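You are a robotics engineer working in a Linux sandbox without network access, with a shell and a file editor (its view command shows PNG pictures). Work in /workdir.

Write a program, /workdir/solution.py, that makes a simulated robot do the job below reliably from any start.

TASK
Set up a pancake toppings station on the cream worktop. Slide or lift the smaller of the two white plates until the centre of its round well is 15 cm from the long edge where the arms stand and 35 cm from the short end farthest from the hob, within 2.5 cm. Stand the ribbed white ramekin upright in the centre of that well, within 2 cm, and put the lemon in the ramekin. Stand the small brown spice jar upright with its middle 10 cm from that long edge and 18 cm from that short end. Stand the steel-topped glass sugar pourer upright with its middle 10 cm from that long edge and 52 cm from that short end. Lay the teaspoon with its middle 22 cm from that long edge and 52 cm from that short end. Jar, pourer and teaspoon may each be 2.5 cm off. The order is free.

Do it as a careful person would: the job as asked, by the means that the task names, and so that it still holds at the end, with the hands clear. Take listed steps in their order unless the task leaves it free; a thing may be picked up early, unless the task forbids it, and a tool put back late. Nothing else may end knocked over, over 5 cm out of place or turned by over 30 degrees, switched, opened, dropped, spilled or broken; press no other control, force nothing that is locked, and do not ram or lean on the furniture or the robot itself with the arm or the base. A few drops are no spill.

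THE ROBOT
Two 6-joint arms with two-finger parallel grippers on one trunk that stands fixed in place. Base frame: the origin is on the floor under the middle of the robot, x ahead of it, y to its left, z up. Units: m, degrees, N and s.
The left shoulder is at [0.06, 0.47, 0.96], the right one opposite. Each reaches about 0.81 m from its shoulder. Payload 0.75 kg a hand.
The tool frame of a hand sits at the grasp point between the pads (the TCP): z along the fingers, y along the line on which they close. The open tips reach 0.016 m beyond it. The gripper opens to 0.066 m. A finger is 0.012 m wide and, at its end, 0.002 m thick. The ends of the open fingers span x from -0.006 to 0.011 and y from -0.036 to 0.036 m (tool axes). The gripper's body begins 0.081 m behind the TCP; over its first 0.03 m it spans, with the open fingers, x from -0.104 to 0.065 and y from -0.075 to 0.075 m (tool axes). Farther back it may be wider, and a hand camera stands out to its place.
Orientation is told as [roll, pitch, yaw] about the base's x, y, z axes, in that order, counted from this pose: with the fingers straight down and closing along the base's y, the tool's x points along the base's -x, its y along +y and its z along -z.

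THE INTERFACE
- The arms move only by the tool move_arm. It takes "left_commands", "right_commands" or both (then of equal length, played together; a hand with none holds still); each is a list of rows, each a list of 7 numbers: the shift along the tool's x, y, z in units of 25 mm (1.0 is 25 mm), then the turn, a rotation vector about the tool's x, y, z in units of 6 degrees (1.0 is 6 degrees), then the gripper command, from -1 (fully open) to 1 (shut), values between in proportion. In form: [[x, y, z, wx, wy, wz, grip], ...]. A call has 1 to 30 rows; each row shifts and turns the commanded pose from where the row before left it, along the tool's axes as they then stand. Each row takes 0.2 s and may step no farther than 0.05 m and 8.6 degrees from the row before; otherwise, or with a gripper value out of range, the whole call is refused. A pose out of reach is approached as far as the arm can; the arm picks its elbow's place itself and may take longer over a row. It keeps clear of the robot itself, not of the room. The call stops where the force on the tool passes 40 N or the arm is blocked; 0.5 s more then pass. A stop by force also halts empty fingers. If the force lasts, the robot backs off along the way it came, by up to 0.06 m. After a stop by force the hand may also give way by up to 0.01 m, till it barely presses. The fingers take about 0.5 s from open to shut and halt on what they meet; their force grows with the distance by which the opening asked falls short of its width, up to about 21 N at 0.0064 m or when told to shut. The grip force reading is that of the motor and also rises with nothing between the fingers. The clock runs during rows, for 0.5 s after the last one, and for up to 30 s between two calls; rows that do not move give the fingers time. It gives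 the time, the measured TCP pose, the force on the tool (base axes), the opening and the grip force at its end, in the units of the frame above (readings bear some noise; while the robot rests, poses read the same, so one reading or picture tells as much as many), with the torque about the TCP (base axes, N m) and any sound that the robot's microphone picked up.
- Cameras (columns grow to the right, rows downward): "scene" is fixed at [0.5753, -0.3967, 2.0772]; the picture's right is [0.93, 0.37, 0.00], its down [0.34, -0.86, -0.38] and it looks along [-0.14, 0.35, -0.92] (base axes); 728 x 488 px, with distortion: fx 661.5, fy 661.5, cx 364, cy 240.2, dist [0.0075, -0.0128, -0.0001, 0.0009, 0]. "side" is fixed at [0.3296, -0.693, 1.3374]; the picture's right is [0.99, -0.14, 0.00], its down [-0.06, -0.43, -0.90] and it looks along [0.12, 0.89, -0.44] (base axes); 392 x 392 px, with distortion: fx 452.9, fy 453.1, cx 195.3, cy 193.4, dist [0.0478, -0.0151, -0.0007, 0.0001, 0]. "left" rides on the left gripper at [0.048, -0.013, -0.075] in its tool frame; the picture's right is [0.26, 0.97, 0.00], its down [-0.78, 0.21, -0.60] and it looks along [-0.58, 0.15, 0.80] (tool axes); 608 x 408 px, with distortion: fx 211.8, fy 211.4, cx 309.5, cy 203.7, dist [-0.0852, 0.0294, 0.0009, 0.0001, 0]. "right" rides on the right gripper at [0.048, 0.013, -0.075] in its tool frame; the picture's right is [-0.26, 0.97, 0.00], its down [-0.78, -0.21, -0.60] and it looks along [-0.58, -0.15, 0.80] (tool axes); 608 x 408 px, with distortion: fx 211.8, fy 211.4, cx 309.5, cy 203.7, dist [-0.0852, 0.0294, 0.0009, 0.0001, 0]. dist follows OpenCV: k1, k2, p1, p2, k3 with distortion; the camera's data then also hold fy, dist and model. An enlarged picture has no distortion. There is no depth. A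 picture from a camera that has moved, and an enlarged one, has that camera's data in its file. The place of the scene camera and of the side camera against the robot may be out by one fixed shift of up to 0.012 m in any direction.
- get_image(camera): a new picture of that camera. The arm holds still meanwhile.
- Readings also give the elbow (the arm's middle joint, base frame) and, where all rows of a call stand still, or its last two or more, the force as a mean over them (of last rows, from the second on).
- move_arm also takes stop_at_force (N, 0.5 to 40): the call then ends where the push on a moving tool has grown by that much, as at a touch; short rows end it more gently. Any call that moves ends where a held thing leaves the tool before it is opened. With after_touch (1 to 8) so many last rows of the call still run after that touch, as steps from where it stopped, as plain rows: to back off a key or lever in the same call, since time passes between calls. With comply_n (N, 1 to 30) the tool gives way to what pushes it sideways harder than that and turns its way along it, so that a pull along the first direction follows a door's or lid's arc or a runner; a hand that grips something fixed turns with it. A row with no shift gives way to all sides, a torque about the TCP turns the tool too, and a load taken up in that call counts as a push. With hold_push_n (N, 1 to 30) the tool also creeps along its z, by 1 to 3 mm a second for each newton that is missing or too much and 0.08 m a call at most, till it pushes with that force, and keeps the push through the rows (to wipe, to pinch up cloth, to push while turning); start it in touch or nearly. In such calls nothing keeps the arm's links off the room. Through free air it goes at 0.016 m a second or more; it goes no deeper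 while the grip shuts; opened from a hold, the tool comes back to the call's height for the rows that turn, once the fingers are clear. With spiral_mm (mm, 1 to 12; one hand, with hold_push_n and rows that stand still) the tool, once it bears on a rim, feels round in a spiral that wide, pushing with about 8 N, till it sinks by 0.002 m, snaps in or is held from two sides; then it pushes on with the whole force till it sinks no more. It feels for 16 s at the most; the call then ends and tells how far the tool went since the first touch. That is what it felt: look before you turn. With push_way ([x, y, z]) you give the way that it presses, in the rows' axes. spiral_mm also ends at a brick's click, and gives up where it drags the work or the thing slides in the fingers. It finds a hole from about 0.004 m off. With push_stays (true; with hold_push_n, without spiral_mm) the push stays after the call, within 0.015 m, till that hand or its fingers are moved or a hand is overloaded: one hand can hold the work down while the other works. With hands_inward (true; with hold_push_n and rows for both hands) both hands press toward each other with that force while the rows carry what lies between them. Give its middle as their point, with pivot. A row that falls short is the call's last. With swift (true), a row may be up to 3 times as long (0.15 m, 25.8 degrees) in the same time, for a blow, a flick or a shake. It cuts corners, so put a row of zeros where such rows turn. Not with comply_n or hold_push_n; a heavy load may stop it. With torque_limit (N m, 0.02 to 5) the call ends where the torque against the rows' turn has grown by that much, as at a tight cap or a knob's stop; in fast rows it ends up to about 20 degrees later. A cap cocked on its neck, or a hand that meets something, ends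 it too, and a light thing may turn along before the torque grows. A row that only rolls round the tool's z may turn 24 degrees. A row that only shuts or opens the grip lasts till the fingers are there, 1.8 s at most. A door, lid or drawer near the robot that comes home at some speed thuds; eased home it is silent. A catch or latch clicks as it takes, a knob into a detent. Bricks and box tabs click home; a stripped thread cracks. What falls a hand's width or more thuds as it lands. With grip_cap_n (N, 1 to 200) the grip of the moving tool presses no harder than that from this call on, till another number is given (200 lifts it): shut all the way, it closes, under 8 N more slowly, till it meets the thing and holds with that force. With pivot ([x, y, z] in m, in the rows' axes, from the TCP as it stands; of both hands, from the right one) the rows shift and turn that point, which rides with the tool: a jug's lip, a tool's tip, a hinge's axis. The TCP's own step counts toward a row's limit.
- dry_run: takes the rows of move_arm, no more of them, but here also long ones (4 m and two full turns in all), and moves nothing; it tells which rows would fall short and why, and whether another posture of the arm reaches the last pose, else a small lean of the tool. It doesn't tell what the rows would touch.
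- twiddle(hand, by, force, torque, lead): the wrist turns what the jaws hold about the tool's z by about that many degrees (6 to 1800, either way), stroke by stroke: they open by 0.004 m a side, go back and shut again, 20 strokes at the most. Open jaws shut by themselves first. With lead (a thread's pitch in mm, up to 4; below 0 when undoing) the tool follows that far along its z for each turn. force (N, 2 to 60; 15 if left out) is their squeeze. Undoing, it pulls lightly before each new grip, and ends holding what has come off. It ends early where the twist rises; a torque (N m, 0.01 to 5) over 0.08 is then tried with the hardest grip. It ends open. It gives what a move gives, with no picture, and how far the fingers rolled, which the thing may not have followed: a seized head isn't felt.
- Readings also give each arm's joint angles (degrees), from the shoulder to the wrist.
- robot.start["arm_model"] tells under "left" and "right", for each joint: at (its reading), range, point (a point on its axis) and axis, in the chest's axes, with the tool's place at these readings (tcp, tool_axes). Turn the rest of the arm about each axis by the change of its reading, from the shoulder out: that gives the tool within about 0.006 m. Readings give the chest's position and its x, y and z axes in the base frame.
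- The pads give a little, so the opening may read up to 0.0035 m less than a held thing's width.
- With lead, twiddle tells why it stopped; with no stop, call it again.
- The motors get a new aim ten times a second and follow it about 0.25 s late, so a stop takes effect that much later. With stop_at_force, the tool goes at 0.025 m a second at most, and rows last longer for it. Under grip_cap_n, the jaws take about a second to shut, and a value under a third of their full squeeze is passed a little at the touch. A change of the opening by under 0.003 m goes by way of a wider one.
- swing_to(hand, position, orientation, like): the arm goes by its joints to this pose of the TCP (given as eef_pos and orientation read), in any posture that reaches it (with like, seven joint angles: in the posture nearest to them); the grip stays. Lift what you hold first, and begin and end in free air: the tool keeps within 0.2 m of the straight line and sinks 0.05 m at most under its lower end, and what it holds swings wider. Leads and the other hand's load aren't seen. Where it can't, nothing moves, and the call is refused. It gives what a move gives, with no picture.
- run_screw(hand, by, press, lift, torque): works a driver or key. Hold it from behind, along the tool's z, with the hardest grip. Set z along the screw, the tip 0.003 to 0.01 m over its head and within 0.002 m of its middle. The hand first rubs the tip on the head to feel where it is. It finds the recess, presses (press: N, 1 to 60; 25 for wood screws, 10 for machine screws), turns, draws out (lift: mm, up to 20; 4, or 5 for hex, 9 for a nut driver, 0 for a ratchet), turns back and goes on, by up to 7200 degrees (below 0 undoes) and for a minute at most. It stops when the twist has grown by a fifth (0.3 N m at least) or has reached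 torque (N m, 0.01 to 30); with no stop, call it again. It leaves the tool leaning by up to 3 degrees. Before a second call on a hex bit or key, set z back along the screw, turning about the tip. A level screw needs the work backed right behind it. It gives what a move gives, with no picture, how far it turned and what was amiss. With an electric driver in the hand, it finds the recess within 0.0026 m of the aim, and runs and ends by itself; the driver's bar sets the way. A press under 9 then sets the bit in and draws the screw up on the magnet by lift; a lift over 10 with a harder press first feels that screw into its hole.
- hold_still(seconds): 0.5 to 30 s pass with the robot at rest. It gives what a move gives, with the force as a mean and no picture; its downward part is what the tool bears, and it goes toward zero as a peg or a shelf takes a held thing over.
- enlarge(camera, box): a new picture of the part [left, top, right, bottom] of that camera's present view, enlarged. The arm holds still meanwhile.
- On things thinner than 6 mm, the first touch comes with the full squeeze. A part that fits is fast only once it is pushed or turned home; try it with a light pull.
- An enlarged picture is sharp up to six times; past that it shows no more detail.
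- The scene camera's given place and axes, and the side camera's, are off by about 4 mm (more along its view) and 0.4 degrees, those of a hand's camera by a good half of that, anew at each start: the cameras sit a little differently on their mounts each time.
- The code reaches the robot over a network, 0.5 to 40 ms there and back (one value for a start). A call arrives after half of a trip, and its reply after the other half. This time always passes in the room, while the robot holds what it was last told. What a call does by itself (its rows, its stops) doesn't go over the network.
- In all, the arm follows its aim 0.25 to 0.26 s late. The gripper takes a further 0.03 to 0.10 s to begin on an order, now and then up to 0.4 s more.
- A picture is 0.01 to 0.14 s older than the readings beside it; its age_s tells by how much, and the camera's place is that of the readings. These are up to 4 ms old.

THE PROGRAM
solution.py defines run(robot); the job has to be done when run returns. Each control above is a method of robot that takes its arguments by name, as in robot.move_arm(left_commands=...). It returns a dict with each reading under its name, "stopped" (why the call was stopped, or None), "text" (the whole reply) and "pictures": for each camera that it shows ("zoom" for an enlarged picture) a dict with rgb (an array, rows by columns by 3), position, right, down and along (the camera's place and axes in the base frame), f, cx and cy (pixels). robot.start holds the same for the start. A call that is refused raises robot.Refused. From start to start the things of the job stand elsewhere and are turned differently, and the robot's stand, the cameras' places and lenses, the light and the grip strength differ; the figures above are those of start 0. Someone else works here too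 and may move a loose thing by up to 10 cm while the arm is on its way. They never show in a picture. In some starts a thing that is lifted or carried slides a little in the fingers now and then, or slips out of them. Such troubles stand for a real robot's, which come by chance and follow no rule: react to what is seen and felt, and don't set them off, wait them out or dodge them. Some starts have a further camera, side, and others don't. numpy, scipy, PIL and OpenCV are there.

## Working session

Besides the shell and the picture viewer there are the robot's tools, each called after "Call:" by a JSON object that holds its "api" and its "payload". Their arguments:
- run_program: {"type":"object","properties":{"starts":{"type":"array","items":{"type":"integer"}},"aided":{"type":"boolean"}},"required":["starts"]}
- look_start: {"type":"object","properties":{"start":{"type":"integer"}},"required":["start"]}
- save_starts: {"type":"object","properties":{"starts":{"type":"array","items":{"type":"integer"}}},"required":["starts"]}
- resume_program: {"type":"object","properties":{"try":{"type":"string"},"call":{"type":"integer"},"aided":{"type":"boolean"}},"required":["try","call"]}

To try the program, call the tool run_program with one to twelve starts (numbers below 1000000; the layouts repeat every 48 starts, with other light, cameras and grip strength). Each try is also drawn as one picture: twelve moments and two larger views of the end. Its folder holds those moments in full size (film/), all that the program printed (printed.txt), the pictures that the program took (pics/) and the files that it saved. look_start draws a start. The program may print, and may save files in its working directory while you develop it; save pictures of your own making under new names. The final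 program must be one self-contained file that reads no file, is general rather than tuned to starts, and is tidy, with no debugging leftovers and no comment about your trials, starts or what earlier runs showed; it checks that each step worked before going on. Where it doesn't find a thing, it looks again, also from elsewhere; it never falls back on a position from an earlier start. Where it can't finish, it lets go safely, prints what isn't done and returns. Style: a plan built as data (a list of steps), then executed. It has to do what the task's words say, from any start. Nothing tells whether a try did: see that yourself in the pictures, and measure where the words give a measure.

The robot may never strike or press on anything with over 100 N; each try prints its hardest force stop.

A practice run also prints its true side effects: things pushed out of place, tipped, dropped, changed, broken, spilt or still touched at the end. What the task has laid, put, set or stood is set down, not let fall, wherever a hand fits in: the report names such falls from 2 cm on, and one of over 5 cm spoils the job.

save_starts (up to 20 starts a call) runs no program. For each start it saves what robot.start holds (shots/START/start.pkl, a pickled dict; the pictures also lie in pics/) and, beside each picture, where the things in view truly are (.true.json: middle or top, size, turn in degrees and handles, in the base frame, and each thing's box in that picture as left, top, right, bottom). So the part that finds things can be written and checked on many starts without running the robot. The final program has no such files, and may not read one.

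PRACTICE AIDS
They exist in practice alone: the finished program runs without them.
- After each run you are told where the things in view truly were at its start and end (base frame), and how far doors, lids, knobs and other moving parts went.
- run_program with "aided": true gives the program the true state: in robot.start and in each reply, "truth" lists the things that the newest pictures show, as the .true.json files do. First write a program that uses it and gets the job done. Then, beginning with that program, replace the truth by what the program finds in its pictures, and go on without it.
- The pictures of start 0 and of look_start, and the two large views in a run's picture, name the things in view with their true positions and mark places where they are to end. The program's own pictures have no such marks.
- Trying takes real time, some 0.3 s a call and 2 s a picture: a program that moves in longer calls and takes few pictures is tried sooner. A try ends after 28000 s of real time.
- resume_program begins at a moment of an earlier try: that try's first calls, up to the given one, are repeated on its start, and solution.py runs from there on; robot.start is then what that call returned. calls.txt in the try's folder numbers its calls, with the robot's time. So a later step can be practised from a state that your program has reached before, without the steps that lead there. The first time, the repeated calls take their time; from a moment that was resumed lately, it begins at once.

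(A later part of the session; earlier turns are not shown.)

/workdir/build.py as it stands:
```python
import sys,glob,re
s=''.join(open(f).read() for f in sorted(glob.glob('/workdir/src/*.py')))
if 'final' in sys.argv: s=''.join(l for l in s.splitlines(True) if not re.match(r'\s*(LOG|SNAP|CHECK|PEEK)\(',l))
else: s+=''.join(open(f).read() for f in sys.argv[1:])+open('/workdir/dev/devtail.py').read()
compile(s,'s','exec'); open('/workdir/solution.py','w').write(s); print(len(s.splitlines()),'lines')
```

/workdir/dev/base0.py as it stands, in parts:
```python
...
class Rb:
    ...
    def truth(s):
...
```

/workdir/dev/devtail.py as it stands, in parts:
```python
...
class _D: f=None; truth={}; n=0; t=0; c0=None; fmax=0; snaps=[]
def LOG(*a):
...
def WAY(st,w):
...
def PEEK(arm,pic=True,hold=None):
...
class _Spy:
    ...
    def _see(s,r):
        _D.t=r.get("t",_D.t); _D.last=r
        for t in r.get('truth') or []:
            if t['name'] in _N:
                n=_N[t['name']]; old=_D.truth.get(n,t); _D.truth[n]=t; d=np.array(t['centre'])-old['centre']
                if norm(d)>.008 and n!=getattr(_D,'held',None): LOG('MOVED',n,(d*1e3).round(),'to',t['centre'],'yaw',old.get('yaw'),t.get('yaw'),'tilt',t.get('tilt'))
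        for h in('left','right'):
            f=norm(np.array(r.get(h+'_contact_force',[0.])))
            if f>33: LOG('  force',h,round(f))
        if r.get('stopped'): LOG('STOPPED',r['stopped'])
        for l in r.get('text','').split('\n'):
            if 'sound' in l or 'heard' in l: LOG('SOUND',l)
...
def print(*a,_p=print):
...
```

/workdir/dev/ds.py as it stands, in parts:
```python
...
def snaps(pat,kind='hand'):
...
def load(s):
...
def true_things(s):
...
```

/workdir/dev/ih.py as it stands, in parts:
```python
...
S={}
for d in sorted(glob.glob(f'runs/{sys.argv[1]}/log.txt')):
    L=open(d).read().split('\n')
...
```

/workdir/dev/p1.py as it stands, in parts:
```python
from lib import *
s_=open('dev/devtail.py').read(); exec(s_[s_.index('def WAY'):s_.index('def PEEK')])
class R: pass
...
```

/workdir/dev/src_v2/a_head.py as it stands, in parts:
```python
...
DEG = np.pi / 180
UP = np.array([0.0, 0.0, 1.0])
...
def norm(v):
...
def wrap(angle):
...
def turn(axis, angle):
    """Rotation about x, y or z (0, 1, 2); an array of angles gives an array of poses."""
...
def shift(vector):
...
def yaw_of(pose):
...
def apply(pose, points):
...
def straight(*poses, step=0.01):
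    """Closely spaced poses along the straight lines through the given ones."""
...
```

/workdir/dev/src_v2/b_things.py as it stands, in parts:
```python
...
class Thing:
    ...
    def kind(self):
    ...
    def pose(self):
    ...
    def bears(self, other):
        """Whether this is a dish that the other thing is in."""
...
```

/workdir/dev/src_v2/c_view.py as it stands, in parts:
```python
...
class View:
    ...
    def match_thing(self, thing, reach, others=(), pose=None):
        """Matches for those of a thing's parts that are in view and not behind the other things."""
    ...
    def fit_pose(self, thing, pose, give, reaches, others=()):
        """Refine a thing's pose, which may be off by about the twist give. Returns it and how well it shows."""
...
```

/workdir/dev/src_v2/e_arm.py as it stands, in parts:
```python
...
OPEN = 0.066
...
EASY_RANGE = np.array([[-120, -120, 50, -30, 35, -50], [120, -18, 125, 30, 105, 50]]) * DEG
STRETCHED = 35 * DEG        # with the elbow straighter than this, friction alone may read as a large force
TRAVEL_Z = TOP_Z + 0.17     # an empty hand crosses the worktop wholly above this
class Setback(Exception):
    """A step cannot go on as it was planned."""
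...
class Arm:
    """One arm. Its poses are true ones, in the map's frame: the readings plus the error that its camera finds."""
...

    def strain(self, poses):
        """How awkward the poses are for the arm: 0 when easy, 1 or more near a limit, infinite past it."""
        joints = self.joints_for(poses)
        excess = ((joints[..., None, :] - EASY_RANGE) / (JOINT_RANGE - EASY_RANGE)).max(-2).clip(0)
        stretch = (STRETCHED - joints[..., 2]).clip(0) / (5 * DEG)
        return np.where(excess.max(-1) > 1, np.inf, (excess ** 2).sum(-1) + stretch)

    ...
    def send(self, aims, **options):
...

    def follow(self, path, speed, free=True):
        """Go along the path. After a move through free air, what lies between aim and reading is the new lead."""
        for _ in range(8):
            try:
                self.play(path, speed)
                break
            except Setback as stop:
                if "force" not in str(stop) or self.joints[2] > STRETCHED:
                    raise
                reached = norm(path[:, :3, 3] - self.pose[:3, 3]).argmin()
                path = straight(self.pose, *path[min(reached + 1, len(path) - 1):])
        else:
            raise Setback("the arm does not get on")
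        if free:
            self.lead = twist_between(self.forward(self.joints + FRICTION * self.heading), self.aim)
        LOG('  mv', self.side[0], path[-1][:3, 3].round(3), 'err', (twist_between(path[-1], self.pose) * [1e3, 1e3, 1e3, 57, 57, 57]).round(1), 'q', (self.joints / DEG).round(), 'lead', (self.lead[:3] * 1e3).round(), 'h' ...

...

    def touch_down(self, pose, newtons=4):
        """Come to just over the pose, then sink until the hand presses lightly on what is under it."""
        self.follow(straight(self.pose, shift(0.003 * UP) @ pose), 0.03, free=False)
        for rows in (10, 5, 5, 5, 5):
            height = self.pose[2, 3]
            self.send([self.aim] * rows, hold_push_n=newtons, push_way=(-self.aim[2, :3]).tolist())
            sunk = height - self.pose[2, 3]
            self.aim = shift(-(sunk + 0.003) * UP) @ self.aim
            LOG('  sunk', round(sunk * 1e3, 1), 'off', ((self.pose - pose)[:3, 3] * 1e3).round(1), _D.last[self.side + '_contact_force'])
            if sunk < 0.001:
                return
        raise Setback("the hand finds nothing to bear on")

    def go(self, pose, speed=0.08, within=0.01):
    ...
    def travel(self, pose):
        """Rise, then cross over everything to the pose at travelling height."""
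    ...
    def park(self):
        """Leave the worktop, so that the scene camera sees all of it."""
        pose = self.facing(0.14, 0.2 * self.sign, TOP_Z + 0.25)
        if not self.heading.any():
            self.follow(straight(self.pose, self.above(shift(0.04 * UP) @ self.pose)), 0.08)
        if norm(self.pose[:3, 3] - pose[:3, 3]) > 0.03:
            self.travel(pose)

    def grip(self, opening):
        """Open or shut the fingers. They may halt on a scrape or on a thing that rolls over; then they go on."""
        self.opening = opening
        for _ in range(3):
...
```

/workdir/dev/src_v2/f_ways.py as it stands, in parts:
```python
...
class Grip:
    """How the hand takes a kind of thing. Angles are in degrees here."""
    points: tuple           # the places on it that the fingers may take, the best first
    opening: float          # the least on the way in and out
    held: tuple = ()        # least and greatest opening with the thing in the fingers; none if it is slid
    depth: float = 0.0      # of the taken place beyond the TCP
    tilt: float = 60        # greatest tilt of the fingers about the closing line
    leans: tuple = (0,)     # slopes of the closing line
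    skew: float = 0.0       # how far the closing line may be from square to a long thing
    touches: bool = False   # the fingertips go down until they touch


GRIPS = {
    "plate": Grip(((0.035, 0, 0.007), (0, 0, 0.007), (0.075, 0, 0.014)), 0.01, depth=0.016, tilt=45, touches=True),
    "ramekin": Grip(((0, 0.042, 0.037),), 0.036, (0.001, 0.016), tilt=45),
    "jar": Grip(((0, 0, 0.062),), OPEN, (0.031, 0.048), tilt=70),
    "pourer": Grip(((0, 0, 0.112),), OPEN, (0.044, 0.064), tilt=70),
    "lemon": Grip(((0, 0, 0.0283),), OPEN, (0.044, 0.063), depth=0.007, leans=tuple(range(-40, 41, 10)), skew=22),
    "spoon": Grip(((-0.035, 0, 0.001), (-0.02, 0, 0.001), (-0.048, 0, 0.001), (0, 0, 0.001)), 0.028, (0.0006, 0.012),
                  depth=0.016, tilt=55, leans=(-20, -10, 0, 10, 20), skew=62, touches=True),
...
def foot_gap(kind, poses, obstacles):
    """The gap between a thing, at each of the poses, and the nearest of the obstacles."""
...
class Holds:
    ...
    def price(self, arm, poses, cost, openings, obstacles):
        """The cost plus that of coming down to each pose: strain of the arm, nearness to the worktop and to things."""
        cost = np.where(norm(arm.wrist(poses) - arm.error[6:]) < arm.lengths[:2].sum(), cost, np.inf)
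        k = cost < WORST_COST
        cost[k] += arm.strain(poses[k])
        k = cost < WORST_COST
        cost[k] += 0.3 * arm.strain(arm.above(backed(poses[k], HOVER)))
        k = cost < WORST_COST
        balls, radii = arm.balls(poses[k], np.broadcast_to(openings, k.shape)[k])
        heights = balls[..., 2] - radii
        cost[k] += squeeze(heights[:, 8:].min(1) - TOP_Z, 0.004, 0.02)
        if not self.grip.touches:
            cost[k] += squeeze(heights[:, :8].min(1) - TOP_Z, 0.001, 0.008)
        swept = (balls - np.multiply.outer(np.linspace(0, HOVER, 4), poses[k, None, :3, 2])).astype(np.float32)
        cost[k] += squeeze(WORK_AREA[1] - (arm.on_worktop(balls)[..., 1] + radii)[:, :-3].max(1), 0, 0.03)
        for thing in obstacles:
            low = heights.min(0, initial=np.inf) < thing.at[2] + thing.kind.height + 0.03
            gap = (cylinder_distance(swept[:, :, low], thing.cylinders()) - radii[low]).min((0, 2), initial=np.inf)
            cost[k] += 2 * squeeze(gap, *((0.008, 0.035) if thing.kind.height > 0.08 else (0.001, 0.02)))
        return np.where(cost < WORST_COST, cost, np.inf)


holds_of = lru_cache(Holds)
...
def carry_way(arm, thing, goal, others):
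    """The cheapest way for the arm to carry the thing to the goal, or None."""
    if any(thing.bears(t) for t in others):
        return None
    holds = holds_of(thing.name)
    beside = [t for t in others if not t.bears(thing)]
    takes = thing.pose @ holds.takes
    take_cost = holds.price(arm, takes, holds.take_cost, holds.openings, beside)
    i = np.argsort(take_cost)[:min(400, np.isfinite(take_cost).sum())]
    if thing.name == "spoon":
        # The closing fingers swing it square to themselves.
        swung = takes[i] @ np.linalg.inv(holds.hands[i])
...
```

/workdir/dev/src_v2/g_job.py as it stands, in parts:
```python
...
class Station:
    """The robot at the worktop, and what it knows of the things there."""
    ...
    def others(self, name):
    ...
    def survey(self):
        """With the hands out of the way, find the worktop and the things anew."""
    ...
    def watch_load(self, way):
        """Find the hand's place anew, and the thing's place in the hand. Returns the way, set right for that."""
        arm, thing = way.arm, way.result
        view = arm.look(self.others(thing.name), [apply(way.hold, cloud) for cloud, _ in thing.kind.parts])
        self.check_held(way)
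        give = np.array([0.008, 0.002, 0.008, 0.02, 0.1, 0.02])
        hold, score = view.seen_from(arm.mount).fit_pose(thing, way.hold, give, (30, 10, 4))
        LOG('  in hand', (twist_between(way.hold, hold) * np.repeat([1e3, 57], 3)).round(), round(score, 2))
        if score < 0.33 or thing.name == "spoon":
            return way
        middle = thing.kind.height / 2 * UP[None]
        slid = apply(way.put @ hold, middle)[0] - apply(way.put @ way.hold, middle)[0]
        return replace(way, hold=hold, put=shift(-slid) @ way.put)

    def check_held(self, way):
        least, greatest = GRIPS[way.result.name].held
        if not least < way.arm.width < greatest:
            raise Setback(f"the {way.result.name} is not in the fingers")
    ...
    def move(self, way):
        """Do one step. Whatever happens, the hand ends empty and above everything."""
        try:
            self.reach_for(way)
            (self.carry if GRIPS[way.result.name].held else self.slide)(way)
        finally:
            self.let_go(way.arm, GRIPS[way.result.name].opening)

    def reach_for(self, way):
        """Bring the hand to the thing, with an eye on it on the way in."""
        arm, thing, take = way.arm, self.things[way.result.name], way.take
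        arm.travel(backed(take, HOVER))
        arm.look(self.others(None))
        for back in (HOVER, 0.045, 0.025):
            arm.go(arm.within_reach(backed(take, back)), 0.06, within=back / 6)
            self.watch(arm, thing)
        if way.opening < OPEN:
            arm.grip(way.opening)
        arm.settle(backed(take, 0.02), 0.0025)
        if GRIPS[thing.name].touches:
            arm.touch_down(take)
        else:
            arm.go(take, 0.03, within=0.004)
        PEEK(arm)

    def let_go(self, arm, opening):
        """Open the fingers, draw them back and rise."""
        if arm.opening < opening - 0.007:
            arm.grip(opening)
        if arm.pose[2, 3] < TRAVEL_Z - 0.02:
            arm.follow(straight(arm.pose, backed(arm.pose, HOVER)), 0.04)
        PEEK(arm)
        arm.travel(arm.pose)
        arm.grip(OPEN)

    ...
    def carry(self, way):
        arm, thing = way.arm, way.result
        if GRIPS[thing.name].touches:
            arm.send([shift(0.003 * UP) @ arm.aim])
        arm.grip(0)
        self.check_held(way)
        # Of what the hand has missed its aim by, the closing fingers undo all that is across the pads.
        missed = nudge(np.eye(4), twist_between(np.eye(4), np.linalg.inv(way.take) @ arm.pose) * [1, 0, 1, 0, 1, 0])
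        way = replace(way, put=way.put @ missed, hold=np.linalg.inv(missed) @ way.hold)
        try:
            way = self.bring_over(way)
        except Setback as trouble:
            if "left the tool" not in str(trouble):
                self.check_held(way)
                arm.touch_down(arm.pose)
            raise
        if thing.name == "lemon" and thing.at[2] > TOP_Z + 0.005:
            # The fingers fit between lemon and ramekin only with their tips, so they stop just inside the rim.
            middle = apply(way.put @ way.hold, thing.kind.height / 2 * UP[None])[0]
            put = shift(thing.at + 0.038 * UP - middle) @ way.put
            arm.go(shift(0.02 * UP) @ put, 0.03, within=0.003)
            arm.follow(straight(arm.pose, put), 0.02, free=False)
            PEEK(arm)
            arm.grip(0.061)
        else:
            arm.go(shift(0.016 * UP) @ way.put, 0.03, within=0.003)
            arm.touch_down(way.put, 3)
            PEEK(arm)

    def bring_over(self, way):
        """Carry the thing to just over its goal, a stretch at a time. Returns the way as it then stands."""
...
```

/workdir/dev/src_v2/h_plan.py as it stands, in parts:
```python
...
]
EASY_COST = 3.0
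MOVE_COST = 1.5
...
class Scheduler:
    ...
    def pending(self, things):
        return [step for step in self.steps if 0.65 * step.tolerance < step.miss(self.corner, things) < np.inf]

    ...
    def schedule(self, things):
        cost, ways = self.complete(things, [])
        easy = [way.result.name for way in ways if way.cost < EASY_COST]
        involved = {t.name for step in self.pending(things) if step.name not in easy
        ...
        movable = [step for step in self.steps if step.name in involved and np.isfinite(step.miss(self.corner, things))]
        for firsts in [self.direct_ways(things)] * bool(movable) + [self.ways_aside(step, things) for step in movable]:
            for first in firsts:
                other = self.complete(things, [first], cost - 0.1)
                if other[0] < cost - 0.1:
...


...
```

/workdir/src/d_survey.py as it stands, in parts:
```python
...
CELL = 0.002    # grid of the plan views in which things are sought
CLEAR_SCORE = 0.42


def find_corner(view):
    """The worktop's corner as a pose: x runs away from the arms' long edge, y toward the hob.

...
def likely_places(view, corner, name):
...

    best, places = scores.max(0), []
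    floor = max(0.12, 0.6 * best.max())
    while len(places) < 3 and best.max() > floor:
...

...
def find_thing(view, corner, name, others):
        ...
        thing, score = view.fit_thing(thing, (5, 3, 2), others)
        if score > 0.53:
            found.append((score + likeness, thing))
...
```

View /workdir/v/a.png

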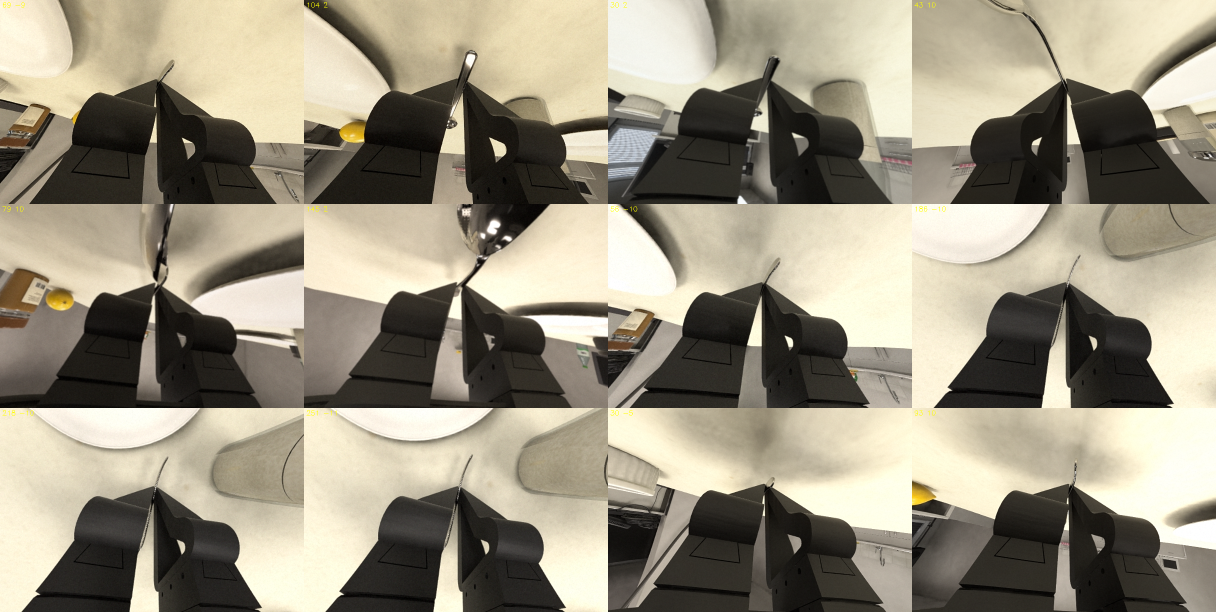

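```bash
cd /workdir && cat > dev/s5.py <<'EOF'
from ds import *
R=[]
for run in sorted(glob.glob('/workdir/runs/'+sys.argv[1])):
    S=pickle.load(open(run+'/snaps.pkl','rb')); P=[s for s in S['snaps'] if s['n']<0]
    def tp(s): T=s['truth']['spoon']; return shift(apply(S['corner'],np.r_[T['centre'][:2]-S['c0'],0][None])[0])@turn(2,T['yaw']*DEG)
    for i,s in enumerate(P[:-3]):
        if s['name']=='spoon' and s['hold'] is None and P[i+1]['hold'] is not None and P[i+1]['name']=='spoon':
            L=np.linalg.inv(tp(s))@s['hand']; tip=apply(L,np.array([[.003,0,.016]]))[0]; j=i+1
            while P[j]['hold'] is not None: j+=1
            if P[j]['width']>.02 or j+1>=len(P): continue
            H=P[j]['hand']@P[j-1]['hold']; e=(np.linalg.inv(H)@tp(P[j+1]))[:2,3]
            R.append((round(np.arctan(L[0,1]/L[1,1])/DEG),round(tip[0]*1e3),round(tip[1]*1e3),s['truth']['spoon']['tilt'],round(P[i+1]['width']*1e3),*(e*1e3).round().astype(int).tolist()))
print('skew x y tilt w ex ey'); print(*sorted(R))
EOF
python3 dev/s5.py '01[12]*'
```

```text
skew x y tilt w ex ey
(-51, -37, 3, 0, 2, 6, -19) (-51, -33, 0, 5, 1, 3, -16) (-50, -48, 4, 0, 8, 12, -3) (-50, -47, 0, 18, 8, 9, 3) (-41, -44, 3, 0, 2, 1, -19) (-40, -49, -2, 13, 8, 5, -1) (-40, -34, 4, 0, 2, -2, -12) (-40, -32, 3, 0, 2, 0, -14) (-39, -36, 4, 0, 2, -2, -19) (-39, -31, 2, 0, 1, -1, -15) (-31, -48, 1, 0, 2, 1, -11) (-30, -54, 2, 13, 8, 0, 0) (-30, -49, -1, 0, 8, 3, -2) (-30, -35, -4, 5, 2, 1, -17) (-30, -35, 4, 0, 1, 1, -13) (-22, -36, -1, 13, 1, -5, -19) (-21, -36, -3, 13, 2, -1, -15) (-21, -35, 1, 13, 2, -1, -15) (-21, -32, 1, 13, 2, -2, -16) (-20, -48, -1, 0, 8, 3, -1) (-20, -39, -1, 13, 1, 0, -14) (-20, -35, -2, 13, 1, -2, -20) (-20, -35, 2, 0, 7, 2, 0) (-20, -34, -4, 176, 2, -2, -14) (-20, -33, 1, 5, 7, 3, -1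) (-20, -31, -1, 18, 1, -1, -18) (-20, -30, 0, 18, 1, 1, -9) (-19, -49, -1, 18, 8, 4, 2) (-19, -35, 0, 18, 1, -3, -18) (-19, -34, -2, 18, 7, 2, 1) (-18, -35, 1, 18, 7, 0, -1) (-11, -35, 3, 0, 1, -2, -10) (-10, -53, 1, 0, 8, -2, -2) (-10, -33, -2, 18, 8, 1, 1) (-8, -32, 1, 18, 7, -1, 1) (-2, -49, -2, 13, 1, 3, -8) (0, -53, 2, 5, 8, -2, -1) (2, -31, -1, 18, 2, -5, 15) (10, -20, 2, 18, 2, 1, 16) (20, -45, -1, 5, 8, 4, 2) (20, -37, -2, 0, 7, -1, 1) (20, -36, 2, 18, 7, -3, -1) (20, -35, 0, 5, 7, -1, 0) (20, -18, 0, 13, 6, 0, 0) (21, -34, 2, 5, 6, -1, 5) (29, -34, 1, 13, 2, 3, 12) (30, -56, 1, 0, 8, 0, -2) (41, -16, -1, 0, 6, -9, 2) (50, -34, 2, 0, 1, -6, 15)
```

```bash
cd /workdir && cat > /tmp/e.py <<'EOF'
import sys; sys.path.append('dev'); from ed import *
rep('d','''CLEAR_SCORE = 0.42
''','''CLEAR_SCORE = 0.42
# How much a place must look like a thing, and how clearly its outline must show there.
EVIDENCE = {"plate": (0.5, 0.6), "ramekin": (0.25, 0.42), "jar": (0.12, 0.58),
            "pourer": (0.35, 0.6), "lemon": (0.4, 0.55), "spoon": (0.45, 0.45)}
''')
rep('d','max(0.12, 0.6 * best.max())','max(EVIDENCE[name][0], 0.6 * best.max())')
rep('d','score > 0.53','score > EVIDENCE[name][1]')
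rep('e','''STRETCHED = 35 * DEG        # with the elbow straighter than this, friction alone may read as a large force''','''STRETCHED = 50 * DEG        # with the elbow straighter than this, friction alone may read as a large force''')
rep('e','''    def strain(self, poses):''','''    def strain(self, poses, bend=35):''')
rep('e','''(STRETCHED - joints[..., 2]).clip(0) / (5 * DEG)''','''(bend - joints[..., 2] / DEG).clip(0) / 5''')
rep('e','''                if "force" not in str(stop) or self.joints[2] > STRETCHED:
                    raise
''','''                self.excuse(stop)
                speed = min(speed, 0.025)
''')
rep('e','''    def follow(self, path''','''    def excuse(self, stop):
        """Pass on a stop, unless the friction of a stretched arm may explain it."""
        if "force" not in str(stop) or self.joints[2] > STRETCHED:
            raise stop

    def follow(self, path''')
sub('e','    def touch_down','            sunk = height','''    def touch_down(self, pose, newtons=4):
        """Come to the pose, then sink until the hand presses lightly on what is under it."""
        self.follow(straight(self.pose, pose), 0.03, free=False)
        for rows in (10, 5, 5, 5, 5, 5, 5):
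            height = self.pose[2, 3]
            try:
                self.send([self.aim] * rows, hold_push_n=newtons, push_way=(-self.aim[2, :3]).tolist())
            except Setback as stop:
                self.excuse(stop)
                continue
''')
rep('e','''            self.travel(pose)

    def grip''','''            self.travel(pose)
        if self.opening < OPEN:
            self.grip(OPEN)

    def grip''')
rep('f','''    touches: bool = False   # the fingertips go down until they touch
''','''    touches: bool = False   # the fingertips go down until they touch
    bend: float = 35        # a straighter elbow than this is avoided under its weight
''')
rep('f','(0.044, 0.064), tilt=70)','(0.044, 0.064), tilt=70, bend=48)')
rep('f','cost[k] += arm.strain(poses[k])','cost[k] += arm.strain(poses[k], self.grip.bend)')
rep('f','(-0.02, 0, 0.001), (-0.048, 0, 0.001), (0, 0, 0.001))','(-0.02, 0, 0.001), (0, 0, 0.001))')
rep('f','(0, 0, 0.007), (0.075, 0, 0.014)), 0.01, depth','(0, 0, 0.007), (0.064, 0, 0.01), (0.075, 0, 0.014)), 0.01,\n                  depth')
rep('f','''    if any(thing.bears(t) for t in others):
        return None''','''    if any(thing.bears(t) or (t.name == "ramekin" and t.bears(thing)) for t in others):
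        return None''')
rep('g','arm.touch_down(take)','arm.touch_down(shift(0.003 * UP) @ take)')
rep('g','''        PEEK(arm)
        arm.travel(arm.pose)
        arm.grip(OPEN)
''','''        PEEK(arm)
''')
rep('g','"""Open the fingers, draw them back and rise."""','"""Open the fingers and draw them back."""')
rep('g','the hand ends empty and above everything','the hand ends empty and clear of the thing')
rep('g','''        if score < 0.33 or thing.name == "spoon":
            return way
        middle = thing.kind.height / 2 * UP[None]
        slid = apply(way.put @ hold, middle)[0] - apply(way.put @ way.hold, middle)[0]
        return replace(way, hold=hold, put=shift(-slid) @ way.put)
''','''        middle = thing.kind.height / 2 * UP[None]
        slid = apply(way.put @ hold, middle)[0] - apply(way.put @ way.hold, middle)[0]
        over_worktop = foot_gap(thing.kind, arm.pose @ hold, self.others(thing.name)) > 0.008
        if over_worktop and (score < 0.2 or slid[2] < -0.012):
            raise Setback(f"the {thing.name} has slid in the fingers")
        return replace(way, hold=hold, put=shift(-slid) @ way.put) if score > 0.28 else way
''')
rep('g','''        self.check_held(way)
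        give = np.array([0.008''','''        self.check_held(way)
        if thing.name == "spoon":   # the fingers hide it
            return way
        give = np.array([0.008''')
rep('g','''        try:
            way = self.bring_over(way)''','''        if thing.name == "spoon" and arm.width < 0.004:
            # Swung square by the fingers, it has rolled on edge; when let go, it rolls back the way it came.
            swung = wrap(yaw_of(way.take @ way.hold) - self.things["spoon"].yaw)
            way = replace(way, put=shift(0.014 * np.clip(swung / (12 * DEG), -1, 1) * thing.pose[:3, 1]) @ way.put)
        try:
            way = self.bring_over(way)''')
rep('g','''            arm.go(shift(0.016 * UP) @ way.put, 0.03, within=0.003)
            arm.touch_down(way.put, 3)''','''            arm.go(shift(0.02 * UP) @ way.put, 0.03, within=0.003)
            arm.touch_down(shift(0.008 * UP) @ way.put, 3)''')
rep('h','''        for firsts in [self''','''        cost += 0.4     # at about equal cost, a hard step keeps its turn, while there is still room for it
        for firsts in [self''')
rep('h','0.65 * step.tolerance < step.miss','step.tolerance - MARGIN < step.miss')
rep('h','EASY_COST = 3.0','MARGIN = 0.008      # a step counts as done this far inside its tolerance\nEASY_COST = 3.0')
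rep('dev/devtail.py',"LOG('STOPPED',r['stopped'])","LOG('STOPPED',r.get('left_contact_force'),r.get('right_contact_force'),r['stopped'])")
EOF
python3 /tmp/e.py && python3 build.py && (OMP_NUM_THREADS=1 python3 dev/p1.py - $(seq 0 2 35) > /tmp/pa.txt & OMP_NUM_THREADS=1 python3 dev/p1.py - $(seq 1 2 35) > /tmp/pb.txt; wait; sort -n /tmp/pa.txt /tmp/pb.txt)
```

```text
1440 lines
2  pla* r0.4 spo l2.1 pla l0.3 pou l0.0 ram r0.5 jar r0.0 lem r2.5  8.5
3  pla r0.1 pou l0.0 spo l4.3 ram r0.3 jar r0.1 lem r0.9  16.7
4  pla r0.2 pou l0.2 spo l3.6 ram r0.3 jar r0.0 lem r2.2  16.3
10  pla r1.0 pou l0.0 ram r0.8 jar r0.0 lem r2.1 ['spoon'] 22.2
12  spo* l6.5 pla r0.2 spo l0.5 pou l0.3 ram r0.3 jar r0.0 lem r1.0  12.2
14  pla* l0.1 pou l0.3 spo l0.5 pla l0.3 ram r0.8 jar r0.0 lem r3.9  24.9
15  pla r0.8 spo* r7.5 spo l0.7 pou l2.8 ram r0.3 jar r0.0 lem r1.1  15.8
16  pla* r0.0 spo* r2.8 pla r0.1 spo l0.7 pou l2.3 ram r0.3 jar r0.0 lem r0.9  20.2
21  spo* r2.8 pla r0.2 spo* r4.1 spo l1.8 pou l1.0 ram r0.3 jar r0.0 lem r1.1  21.5
22  pla* l0.1 spo l1.5 pla r0.1 pou l0.3 ram r0.4 jar r0.1 lem r1.1  5.2
23  pla* r0.1 spo l2.1 pla r0.2 pou l0.9 ram r0.4 jar r0.0 lem r1.0  11.3
24  pla* l0.3 spo l1.7 pla l0.3 pou l0.0 ram r0.5 jar r0.0 lem r1.8  7.7
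25  pla l0.4 pou l0.4 spo l4.5 ram r0.5 jar r0.1 lem r1.6  19.9
26  pla* r0.3 spo l1.3 pla r0.4 pou l0.5 ram r0.5 jar r0.0 lem r2.6  4.0
28  spo* l7.9 pla r0.2 pou l0.3 ram r0.3 jar r0.0 lem r1.0  11.2
31  pla* r0.1 spo l1.0 pla r0.2 pou l0.9 ram r0.4 jar r0.0 lem r1.2  4.8
34  pla* l0.1 spo l0.7 pla r0.3 pou l1.3 ram r0.5 jar r0.1 lem r2.3  8.2
```

```bash
cd /workdir && cat > /tmp/e.py <<'EOF'
import sys; sys.path.append('dev'); from ed import *
rep('f','''Grip(((-0.035, 0, 0.001), (-0.02, 0, 0.001), (0, 0, 0.001)), 0.028''','''Grip(tuple((x, 0, 0.001) for x in (-0.035, -0.02, -0.046, 0)), 0.028''')
rep('g','''            arm.send([shift(0.003 * UP) @ arm.aim])
''','''            arm.grip(0.016)
            arm.sink(6)
''')
rep('e','''        """Come to the pose, then sink until the hand presses lightly on what is under it."""
        self.follow(straight(self.pose, pose), 0.03, free=False)
''','''        self.follow(straight(self.pose, pose), 0.03, free=False)
        self.sink(newtons)

    def sink(self, newtons):
        """Sink until the hand presses lightly on what is under it."""
''')
rep('e',"'off', ((self.pose - pose)[:3, 3] * 1e3).round(1),","'z', self.pose[2, 3].round(4),")
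EOF
python3 /tmp/e.py; cat > dev/e4.py <<'EOF'
_g=Arm.grip
def grip(self,o):
    if o==0 and _D.cap:
        self.opening=0
        for _ in range(3):
            with suppress(Setback):
                self.send([self.aim]*3,grip_cap_n=_D.cap); break
        LOG('  capped',self.width)
        with suppress(Setback): self.send([self.aim]*2,grip_cap_n=200)
    _g(self,o)
Arm.grip=grip
def run(robot):
    _D.cap=0
    st=Station(robot); st.survey(); arm=st.arms[0]; rng=np.random.default_rng(int(abs(robot.start['left_eef_pos'][0])*1e5))
    opts=[(-0.047,0),(-0.047,10),(-0.047,0),(-0.047,10),(-0.035,0),(-0.035,10)]
    for k in list(rng.permutation(6))+list(rng.permutation(6)):
        x,w=opts[k]; _D.cap=w; st.survey(); T=_D.truth['spoon']
        th=st.things['spoon']
        GRIPS['spoon']=replace(GRIPS['spoon'],points=((x,0,.001),)); holds_of.cache_clear(); h=holds_of('spoon')
        sk=abs(np.array([yaw_of(s) for s in h.spins]))/DEG
        h.cost=((h.tilt-rng.choice([30,45]))/15)**2+(h.lean/10)**2; h.take_cost=np.where(np.isfinite(h.take_cost),h.cost+((sk-rng.choice([20,50]))/25)**2,np.inf)
        way=carry_way(arm,th,np.array([0.64,st.corner[1,3]+.47,.85]),st.others('spoon'))
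        if not way: LOG('RES',x,'no way'); continue
        n0=len(_D.snaps); e=''
        try: st.move(way)
        except Setback as err: e=str(err)[-22:]
        P=[p for p in _D.snaps[n0:] if p['n']<0]
        LOG('RES',x,w,'t0',T['tilt'],' '.join(WAY(st,way).split('] ')[1].split()[i] for i in(1,8,10)),[(round(p['width']*1e3,1),p['truth']['spoon']['tilt']) for p in P[1:2]],e,e and round(norm(np.array(_D.truth['spoon']['centre'])-T['centre'])*1e3))
EOF
python3 build.py dev/e4.py
```

```text
1472 lines
```

Call:
{"api": "run_program", "payload": {"starts": [5,8,9,11], "aided": true}}

```text
start 5: the program ran to its end; ended at 595 s after 389 calls; force stops 0; side effects: none; picture: runs/013_start5/film.png
truly, at the start (base frame, m): side plate middle [0.41, 0.1, 0.86], turned 180.0 degrees; island worktop top [0.68, 0.45, 0.85], turned 180.0 degrees; ramekin middle [0.382, -0.197, 0.873], turned -107.0 degrees; spice jar middle [0.501, -0.244, 0.9], turned 158.0 degrees; sugar pourer middle [0.502, 0.327, 0.917], turned -78.0 degrees; lemon middle [0.678, -0.222, 0.878], turned 3.0 degrees; teaspoon middle [0.611, 0.089, 0.857], turned -90.0 degrees; lid middle [0.501, -0.244, 0.944], turned 158.0 degrees
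truly, at the end (base frame, m): side plate middle [0.41, 0.1, 0.86], turned 180.0 degrees; island worktop top [0.68, 0.45, 0.85], turned 180.0 degrees; ramekin middle [0.382, -0.197, 0.873], turned -107.0 degrees; spice jar middle [0.501, -0.244, 0.9], turned 158.0 degrees; sugar pourer middle [0.502, 0.327, 0.917], turned -78.0 degrees; lemon middle [0.678, -0.222, 0.878], turned 3.0 degrees; teaspoon middle [0.642, 0.115, 0.857], turned -42.0 degrees; dinner plate middle [0.705, 0.45, 0.861], turned 180.0 degrees; lid middle [0.501, -0.244, 0.944], turned 158.0 degrees; batter bottle middle [0.405, 0.565, 0.956], turned 162.0 degrees; bottle cap middle [0.405, 0.565, 1.056], turned 162.0 degrees

start 8: the program ran to its end; ended at 625 s after 410 calls; force stops 4, the hardest at 40 N; side effects: none; picture: runs/013_start8/film.png
truly, at the start (base frame, m): side plate middle [0.41, 0.15, 0.86], turned 180.0 degrees; island worktop top [0.68, 0.5, 0.85], turned 180.0 degrees; ramekin middle [0.358, -0.185, 0.873], turned 113.0 degrees; spice jar middle [0.495, -0.166, 0.9], turned 6.0 degrees; sugar pourer middle [0.488, 0.305, 0.917], turned -157.0 degrees; lemon middle [0.622, -0.223, 0.878], turned -42.0 degrees; teaspoon middle [0.622, 0.138, 0.857], turned -90.0 degrees; lid middle [0.495, -0.166, 0.944], turned 6.0 degrees; bottle cap middle [0.405, 0.615, 1.056], turned 162.0 degrees
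truly, at the end (base frame, m): side plate middle [0.41, 0.15, 0.86], turned 180.0 degrees; island worktop top [0.68, 0.5, 0.85], turned 180.0 degrees; ramekin middle [0.358, -0.185, 0.873], turned 113.0 degrees; spice jar middle [0.495, -0.166, 0.9], turned 6.0 degrees; sugar pourer middle [0.488, 0.305, 0.917], turned -157.0 degrees; lemon middle [0.622, -0.223, 0.878], turned -42.0 degrees; teaspoon middle [0.642, 0.17, 0.857], turned 18.0 degrees; lid middle [0.495, -0.166, 0.944], turned 6.0 degrees; dinner plate middle [0.705, 0.5, 0.861], turned 180.0 degrees

start 9: the program ran to its end; ended at 584 s after 381 calls; force stops 0; side effects: none; picture: runs/013_start9/film.png
truly, at the start (base frame, m): side plate middle [0.41, 0.1, 0.86], turned 180.0 degrees; island worktop top [0.68, 0.45, 0.85], turned 180.0 degrees; ramekin middle [0.354, -0.239, 0.873], turned -145.0 degrees; spice jar middle [0.515, -0.241, 0.9], turned 140.0 degrees; sugar pourer middle [0.502, 0.308, 0.917], turned -118.0 degrees; lemon middle [0.611, -0.136, 0.878], turned -128.0 degrees; teaspoon middle [0.617, 0.196, 0.857], turned -90.0 degrees; lid middle [0.515, -0.241, 0.944], turned 140.0 degrees
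truly, at the end (base frame, m): side plate middle [0.41, 0.1, 0.86], turned 180.0 degrees; island worktop top [0.68, 0.45, 0.85], turned 180.0 degrees; ramekin middle [0.354, -0.239, 0.873], turned -145.0 degrees; spice jar middle [0.515, -0.241, 0.9], turned 140.0 degrees; sugar pourer middle [0.502, 0.308, 0.917], turned -118.0 degrees; lemon middle [0.611, -0.136, 0.878], turned -128.0 degrees; teaspoon middle [0.632, 0.115, 0.857], turned 149.0 degrees; dinner plate middle [0.705, 0.45, 0.861], turned 180.0 degrees; lid middle [0.515, -0.241, 0.944], turned 140.0 degrees

start 11: the program ran to its end; ended at 623 s after 416 calls; force stops 1, the hardest at 40 N; side effects: none; picture: runs/013_start11/film.png
truly, at the start (base frame, m): side plate middle [0.41, 0.1, 0.86], turned 180.0 degrees; island worktop top [0.68, 0.45, 0.85], turned 180.0 degrees; ramekin middle [0.387, -0.297, 0.873], turned -174.0 degrees; spice jar middle [0.548, -0.283, 0.9], turned -65.0 degrees; sugar pourer middle [0.476, 0.3, 0.917], turned -142.0 degrees; lemon middle [0.664, -0.124, 0.878], turned 81.0 degrees; teaspoon middle [0.603, 0.082, 0.857], turned -90.0 degrees; lid middle [0.548, -0.283, 0.944], turned -65.0 degrees
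truly, at the end (base frame, m): side plate middle [0.41, 0.1, 0.86], turned 180.0 degrees; island worktop top [0.68, 0.45, 0.85], turned 180.0 degrees; ramekin middle [0.387, -0.297, 0.873], turned -174.0 degrees; spice jar middle [0.548, -0.283, 0.9], turned -65.0 degrees; sugar pourer middle [0.476, 0.3, 0.917], turned -142.0 degrees; lemon middle [0.664, -0.124, 0.878], turned 81.0 degrees; teaspoon middle [0.646, 0.117, 0.857], turned 0.0 degrees; dinner plate middle [0.705, 0.45, 0.861], turned 180.0 degrees; lid middle [0.548, -0.283, 0.944], turned -65.0 degrees
```

```bash
cd /workdir && ./lg '013*' 'RES |STOPPED|CRASH' | cut -c1-120 | sed 's/RES //' | tr '\n' ';'; python3 dev/s5.py '013*'
```

```text
== runs/013_start11;44 -0.035 10 t0 0 -20 35 0 [(1.4, 87)] ;80 -0.047 0 t0 13 -50 35 0 [(2.0, 87)] ;113 -0.047 10 t0 18 -40 35 0 [(8.4, 11)] ;149 -0.047 0 t0 0 50 30 0 [(8.1, 1)] ;183 -0.047 10 t0 0 -20 30 0 [(8.4, 13)] ;214 -0.035 0 t0 5 40 35 0 [(1.7, 91)] ;253 -0.047 10 t0 13 50 30 0 [(8.4, 13)] ;271 STOPPED [-0.9, 2.0, -0.9] [-0.7, -0.4, 0.0] row 1 (left hand): the force on the tool passed its limit at 40 N ;286 -0.035 10 t0 5 -40 35 0 [(1.7, 87)] ;310 STOPPED [3.3, -2.8, 1.1] [0.6, 0.0, 0.1] row 5 (left hand): the held thing left the tool;313 -0.047 10 t0 18 -20 30 0 [(28.1, 13)] s now the measured one 17;346 -0.047 0 t0 13 40 35 0 [(8.1, 7)] ;382 -0.035 0 t0 5 50 30 0 [(1.7, 91)] ;416 -0.047 0 t0 18 -40 30 0 [(8.4, 9)] ;== runs/013_start5;43 -0.035 0 t0 0 -50 30 0 [(5.3, 98)] ;66 -0.047 0 t0 18 -60 35 0 [(28.1, 0)] is not in the fingers 45;99 -0.035 10 t0 0 -30 35 0 [(1.4, 87)] ;133 -0.047 10 t0 18 -20 30 0 [(7.8, 16)] ;156 -0.047 0 t0 18 20 35 0 [(28.1, 18)] is not in the fingers 16;189 -0.047 10 t0 18 -20 30 0 [(1.2, 90)] ;221 -0.047 0 t0 13 -20 35 0 [(0.9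, 87)] ;254 -0.035 0 t0 13 20 30 0 [(7.1, 0)] ;289 -0.047 10 t0 0 -50 35 0 [(8.3, 6)] ;323 -0.047 0 t0 0 20 30 0 [(7.6, 5)] ;356 -0.035 10 t0 0 50 30 0 [(7.4, 20)] ;389 -0.047 10 t0 13 -20 30 0 [(2.1, 86)] ;== runs/013_start8;48 -0.047 10 t0 0 -50 20 0 [(7.5, 94)] ;66 STOPPED [0.0, -0.5, 0.5] [-0.1, 0.0, -0.8] row 1 (left hand): the force on the tool passed its limit at 40 N ;73 STOPPED [7.3, -7.3, 3.0] [0.7, 0.5, 0.5] row 5 (left hand): the held thing left the tool;76 -0.047 10 t0 18 -50 35 0 [(27.9, 18)] s now the measured one 38;111 -0.035 0 t0 18 -20 35 0 [(7.5, 4)] ;130 STOPPED [-9.8, 7.4, -1.2] [0.9, -0.1, 0.2] row 1 (left hand): the force on the tool passed its limit at 40 N ;144 -0.047 0 t0 0 10 30 0 [(7.8, 3)] ;179 -0.035 10 t0 3 20 30 0 [(1.7, 92)] ;211 -0.047 0 t0 18 40 35 0 [(8.2, 7)] ;248 -0.035 10 t0 5 40 25 0 [(1.7, 92)] ;274 -0.047 10 t0 13 50 25 0 [(27.9, 0)] is not in the fingers 67;309 -0.047 0 t0 0 -20 35 0 [(2.0, 89)] ;327 STOPPED [-8.4, 5.3, -0.5] [0.0, -0.3, -1.0] row 1 (left hand): the force on the tool passed its limit at 40 N ;343 -0.035 0 t0 18 10 35 0 [(1.7, 90)] ;361 STOPPED [6.5, -5.5, 1.4] [0.0, -0.2, 0.6] row 1 (left hand): the force on the tool passed its limit at 40 N ;378 -0.047 10 t0 18 20 35 0 [(2.0, 89)] ;410 -0.047 0 t0 18 20 35 0 [(2.0, 91)] ;== runs/013_start9;45 -0.047 10 t0 0 40 45 0 [(1.8, 92)] ;76 -0.035 0 t0 0 30 45 0 [(1.4, 92)] ;108 -0.047 0 t0 0 20 45 0 [(7.6, 2)] ;140 -0.035 10 t0 0 -10 45 0 [(6.8, 5)] ;172 -0.047 0 t0 5 20 45 0 [(7.6, 4)] ;208 -0.047 10 t0 5 -20 45 0 [(7.9, 14)] ;241 -0.035 10 t0 18 10 40 0 [(1.4, 91)] ;272 -0.047 0 t0 18 20 45 0 [(1.8, 91)] ;284 -0.047 0 t0 176 -10 45 0 [] on is not where it was 0;316 -0.035 0 t0 176 -30 45 0 [(1.4, 93)] ;349 -0.047 10 t0 18 30 45 0 [(7.2, 22)] ;381 -0.047 10 t0 13 10 45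 0 [(7.9, 1)] ;skew x y tilt w ex ey
(-51, -43, 1, 13, 2, 1, -20) (-50, -46, -1, 0, 8, 0, 1) (-49, 25, 5, 23, 5, -54, 17) (-46, 25, 7, 46, 8, -69, 15) (-40, -45, -2, 18, 8, 4, 0) (-39, -44, -3, 18, 8, 4, 2) (-39, -31, -1, 5, 2, 1, -17) (-36, -37, -2, 176, 1, -3, 15) (-30, -36, -1, 0, 1, -2, -21) (-22, -45, -3, 13, 1, 1, -11) (-22, -44, -1, 13, 2, 0, -15) (-21, -44, 2, 0, 2, 0, 14) (-21, -35, -4, 18, 8, 3, 0) (-20, -52, 1, 5, 8, -2, -6) (-20, -46, 1, 18, 1, 5, 10) (-20, -44, -3, 0, 8, 4, -2) (-20, -34, 1, 0, 1, 3, -11) (-19, -44, 1, 18, 8, 4, 1) (-11, -37, -2, 0, 7, -1, 2) (8, -51, -1, 13, 8, -1, 2) (9, -39, 0, 18, 1, -3, 10) (9, -33, -6, 18, 2, 1, 15) (10, -43, -3, 0, 8, 1, -1) (18, -32, 0, 13, 7, 1, -1) (19, -50, -1, 5, 8, 1, -1) (19, -49, -4, 0, 8, -1, 1) (19, -45, -5, 18, 2, 5, 16) (20, -45, -5, 18, 2, 2, 16) (20, -44, -2, 0, 8, 0, 0) (20, -34, -1, 3, 2, -1, 14) (21, -49, 1, 18, 2, 0, -8) (29, -37, -1, 0, 1, -5, 19) (31, -51, 1, 18, 7, -5, 7) (35, -31, -7, 5, 2, 0, 16) (38, -45, 0, 13, 8, 5, 1) (39, -46, -5, 18, 8, 4, 0) (40, -48, -1, 0, 2, -11, 20) (41, -30, -3, 5, 2, 1, 15) (45, -32, -8, 5, 2, 1, 16) (48, -44, -1, 13, 8, 6, 2) (49, -45, -1, 0, 8, 6, 2) (49, -31, -1, 0, 7, 9, 7)
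```

```bash
cd /workdir && python3 dev/mv.py | grep 013; W=120 ./lg '013*start5' 'MOVED|sight|grip|sunk|peek|look' 12 33;  W=120 ./lg '013*start8' 'MOVED|sight|peek' 12 33; W=120 ./lg '013*start8' 'STOP|grip|sunk' 125 135; W=120 ./lg '013*start8' 'STOP|grip|sunk' 355 366
```

```text
== runs/013_start5
15 look l jump [0.3 0.8 -0.3 0 0.1 -0.1] n 4 res [0.0, 0.1, 0.8, 0.5] e [0.2 0.1 0.1 0.4 1.5 1 3.8 4.5 0.2]
16 MOVED spoon [-3 49 0] to [0.608, 0.138, 0.857] yaw -90.0 -90.0 tilt 0
17 look l jump [-1 -1.7 0.8 -0.1 -0 -0.2] n 3 res [0.2, 0.1, 1.1] e [0.1 0 0.1 0.3 1.5 1 3.9 4.4 0.3]
17 sight spoon moved [0.1 -0.4 -0] score 0.41
19 look l jump [-0.1 0.1 -0.3 0 0 0] n 2 res [0.1, 0.1] e [0.1 0.1 0.1 0.4 1.5 1 3.9 4.4 0.3]
19 sight spoon moved [1.1 -0.1 0.5] score 0.4
21 look l jump [-0.3 -1.7 -2.4 -0.1 -0.1 -0.1] n 3 res [0.1, 0.1, 0.7] e [-0.2 0.5 -0.1 0.5 1.2 0.7 3.7 5.8 0.2]
21 sight spoon moved [0.1 0.6 0] score 0.44
27 sunk 10.9 z 0.8655 [-3.5, 1.0, 10.4]
28 sunk -0.1 z 0.8656 [-4.1, 1.7, 8.9]
29 peek spoon [0.607, 0.144, 0.858] tilt 23 yaw -88.0 [0.845, 0.87] hand [0.608 0.124 0.866] w 0.0658
30 grip l 0.016 -> 0.0159
31 sunk 0.4 z 0.8651 [3.4, 0.6, 10.8]
32 grip l 0 -> 0.0053
== runs/013_start8
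17 sight spoon moved [0.3 0.3 -0] score 0.48
18 MOVED spoon [-4 73 0] to [0.618, 0.211, 0.857] yaw -90.0 -90.0 tilt 5
19 sight spoon moved [1.6 1.1 0.3] score 0.38
21 sight spoon moved [1.8 1.3 0.5] score 0.38
29 peek spoon [0.617, 0.21, 0.859] tilt 46 yaw -86.0 [0.842, 0.875] hand [0.623 0.187 0.868] w 0.053
== runs/013_start8
127 sunk 2.3 z 0.867 [-4.8, 1.5, 10.4]
128 sunk 0.0 z 0.867 [-4.5, 1.1, 10.2]
130 STOPPED [-9.8, 7.4, -1.2] [0.9, -0.1, 0.2] row 1 (left hand): the force on the tool passed its limit at 40 N 
131 grip l 0.016 -> 0.016
132 sunk 0.3 z 0.8671 [-4.1, 3.1, 7.2]
133 grip l 0 -> 0.0078
== runs/013_start8
356 grip l 0.0407 -> 0.0405
359 sunk 0.2 z 0.8701 [-10.7, 5.3, 10.3]
361 STOPPED [6.5, -5.5, 1.4] [0.0, -0.2, 0.6] row 1 (left hand): the force on the tool passed its limit at 40 N 
362 grip l 0.016 -> 0.0163
363 sunk 0.3 z 0.8701 [2.6, -3.8, 12.2]
366 grip l 0 -> 0.002
```

```bash
cd /workdir && cat > dev/s6.py <<'EOF'
from ds import *
import re
rng=np.random.default_rng(0); G={}; B={}; cache={}
for s in snaps(sys.argv[1]):
    d=os.path.dirname(os.path.dirname(s['file']))
    if d not in cache: cache[d]={int(l.split()[0]):l.split()[3] for l in open(d+'/log.txt') if ' sight ' in l}
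    n=cache[d].get(s['n'])
    if not n: continue
    th={t[0]:Thing(*t) for t in s['things']}; t=th[n]; v=load(s); real=norm((true_things(s)[n].at-t.at)[:2])<.01
    def f(t):
        give=np.array([0.003,0.003,0.002,0,0,0.1]); pose,score=v.fit_pose(t,t.pose,give,(6,3),th.values())
        M=v.match_thing(t,3,th.values(),pose)
        if norm(pose[:3,3]-t.at)>.012 or not M or not score: return [0,0,0]
        return [score,M[0].score,M[-1].score]
    if not real: print(s['run'],s['n'],n,np.round(f(t),2)); continue
    G.setdefault(n,[]).append(f(t)); a=rng.uniform(0,6.28) if n!='spoon' else t.yaw+np.pi*rng.integers(2)
    B.setdefault(n,[]).append(f(replace(t,at=t.at+rng.uniform(.025,.08)*np.array([np.cos(a),np.sin(a),0]))))
for n in G: print(n,len(G[n]),'true',*np.percentile(G[n],[0,5,50],axis=0).T.round(2),'false',*np.percentile(B[n],[50,90,100],axis=0).T.round(2))
EOF
export OMP_NUM_THREADS=1; python3 dev/s6.py '012*' & python3 dev/s6.py '013*'; wait
```

```text
013_5 17 spoon [0.41 0.4  0.41]
013_5 19 spoon [0.4 0.4 0.4]
013_5 21 spoon [0.44 0.44 0.44]
013_8 19 spoon [0.38 0.38 0.38]
013_8 21 spoon [0.38 0.4  0.4 ]
spoon 138 true [0.32 0.44 0.54] [0.24 0.39 0.54] [0.21 0.43 0.56] false [0.26 0.46 0.65] [0.31 0.52 0.66] [0.2  0.47 0.66]
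012_0 16 plate [0.6  0.58 0.58]
012_0 18 plate [0 0 0]
012_10 18 spoon [0 0 0]
012_11 81 spoon [0 0 0]
012_11 95 spoon [0 0 0]
012_11 97 spoon [0 0 0]
012_11 99 spoon [0 0 0]
012_11 157 spoon [0 0 0]
012_9 110 ramekin [0 0 0]
plate 48 true [0.47 0.53 0.74] [0.45 0.53 0.74] [0.45 0.53 0.74] false [0.   0.   0.14] [0.   0.   0.14] [0.   0.   0.14]
spoon 79 true [0.45 0.47 0.57] [0.41 0.43 0.57] [0.33 0.39 0.57] false [0.26 0.39 0.61] [0.32 0.5  0.67] [0.18 0.41 0.7 ]
pourer 48 true [0.6  0.61 0.68] [0.53 0.59 0.77] [0.47 0.49 0.6 ] false [0.04 0.2  0.29] [0.01 0.18 0.26] [0.05 0.27 0.43]
ramekin 40 true [0.59 0.65 0.76] [0.4  0.52 0.63] [0.72 0.77 0.9 ] false [0.   0.16 0.26] [0.   0.2  0.24] [0.   0.19 0.29]
jar 36 true [0.49 0.51 0.66] [0.49 0.51 0.67] [0.49 0.51 0.67] false [0.   0.   0.19] [0.   0.   0.18] [0.   0.   0.18]
lemon 36 true [0.43 0.49 0.64] [0.42 0.49 0.64] [0.42 0.49 0.64] false [0.   0.   0.12] [0.   0.   0.12] [0.   0.   0.12]
```

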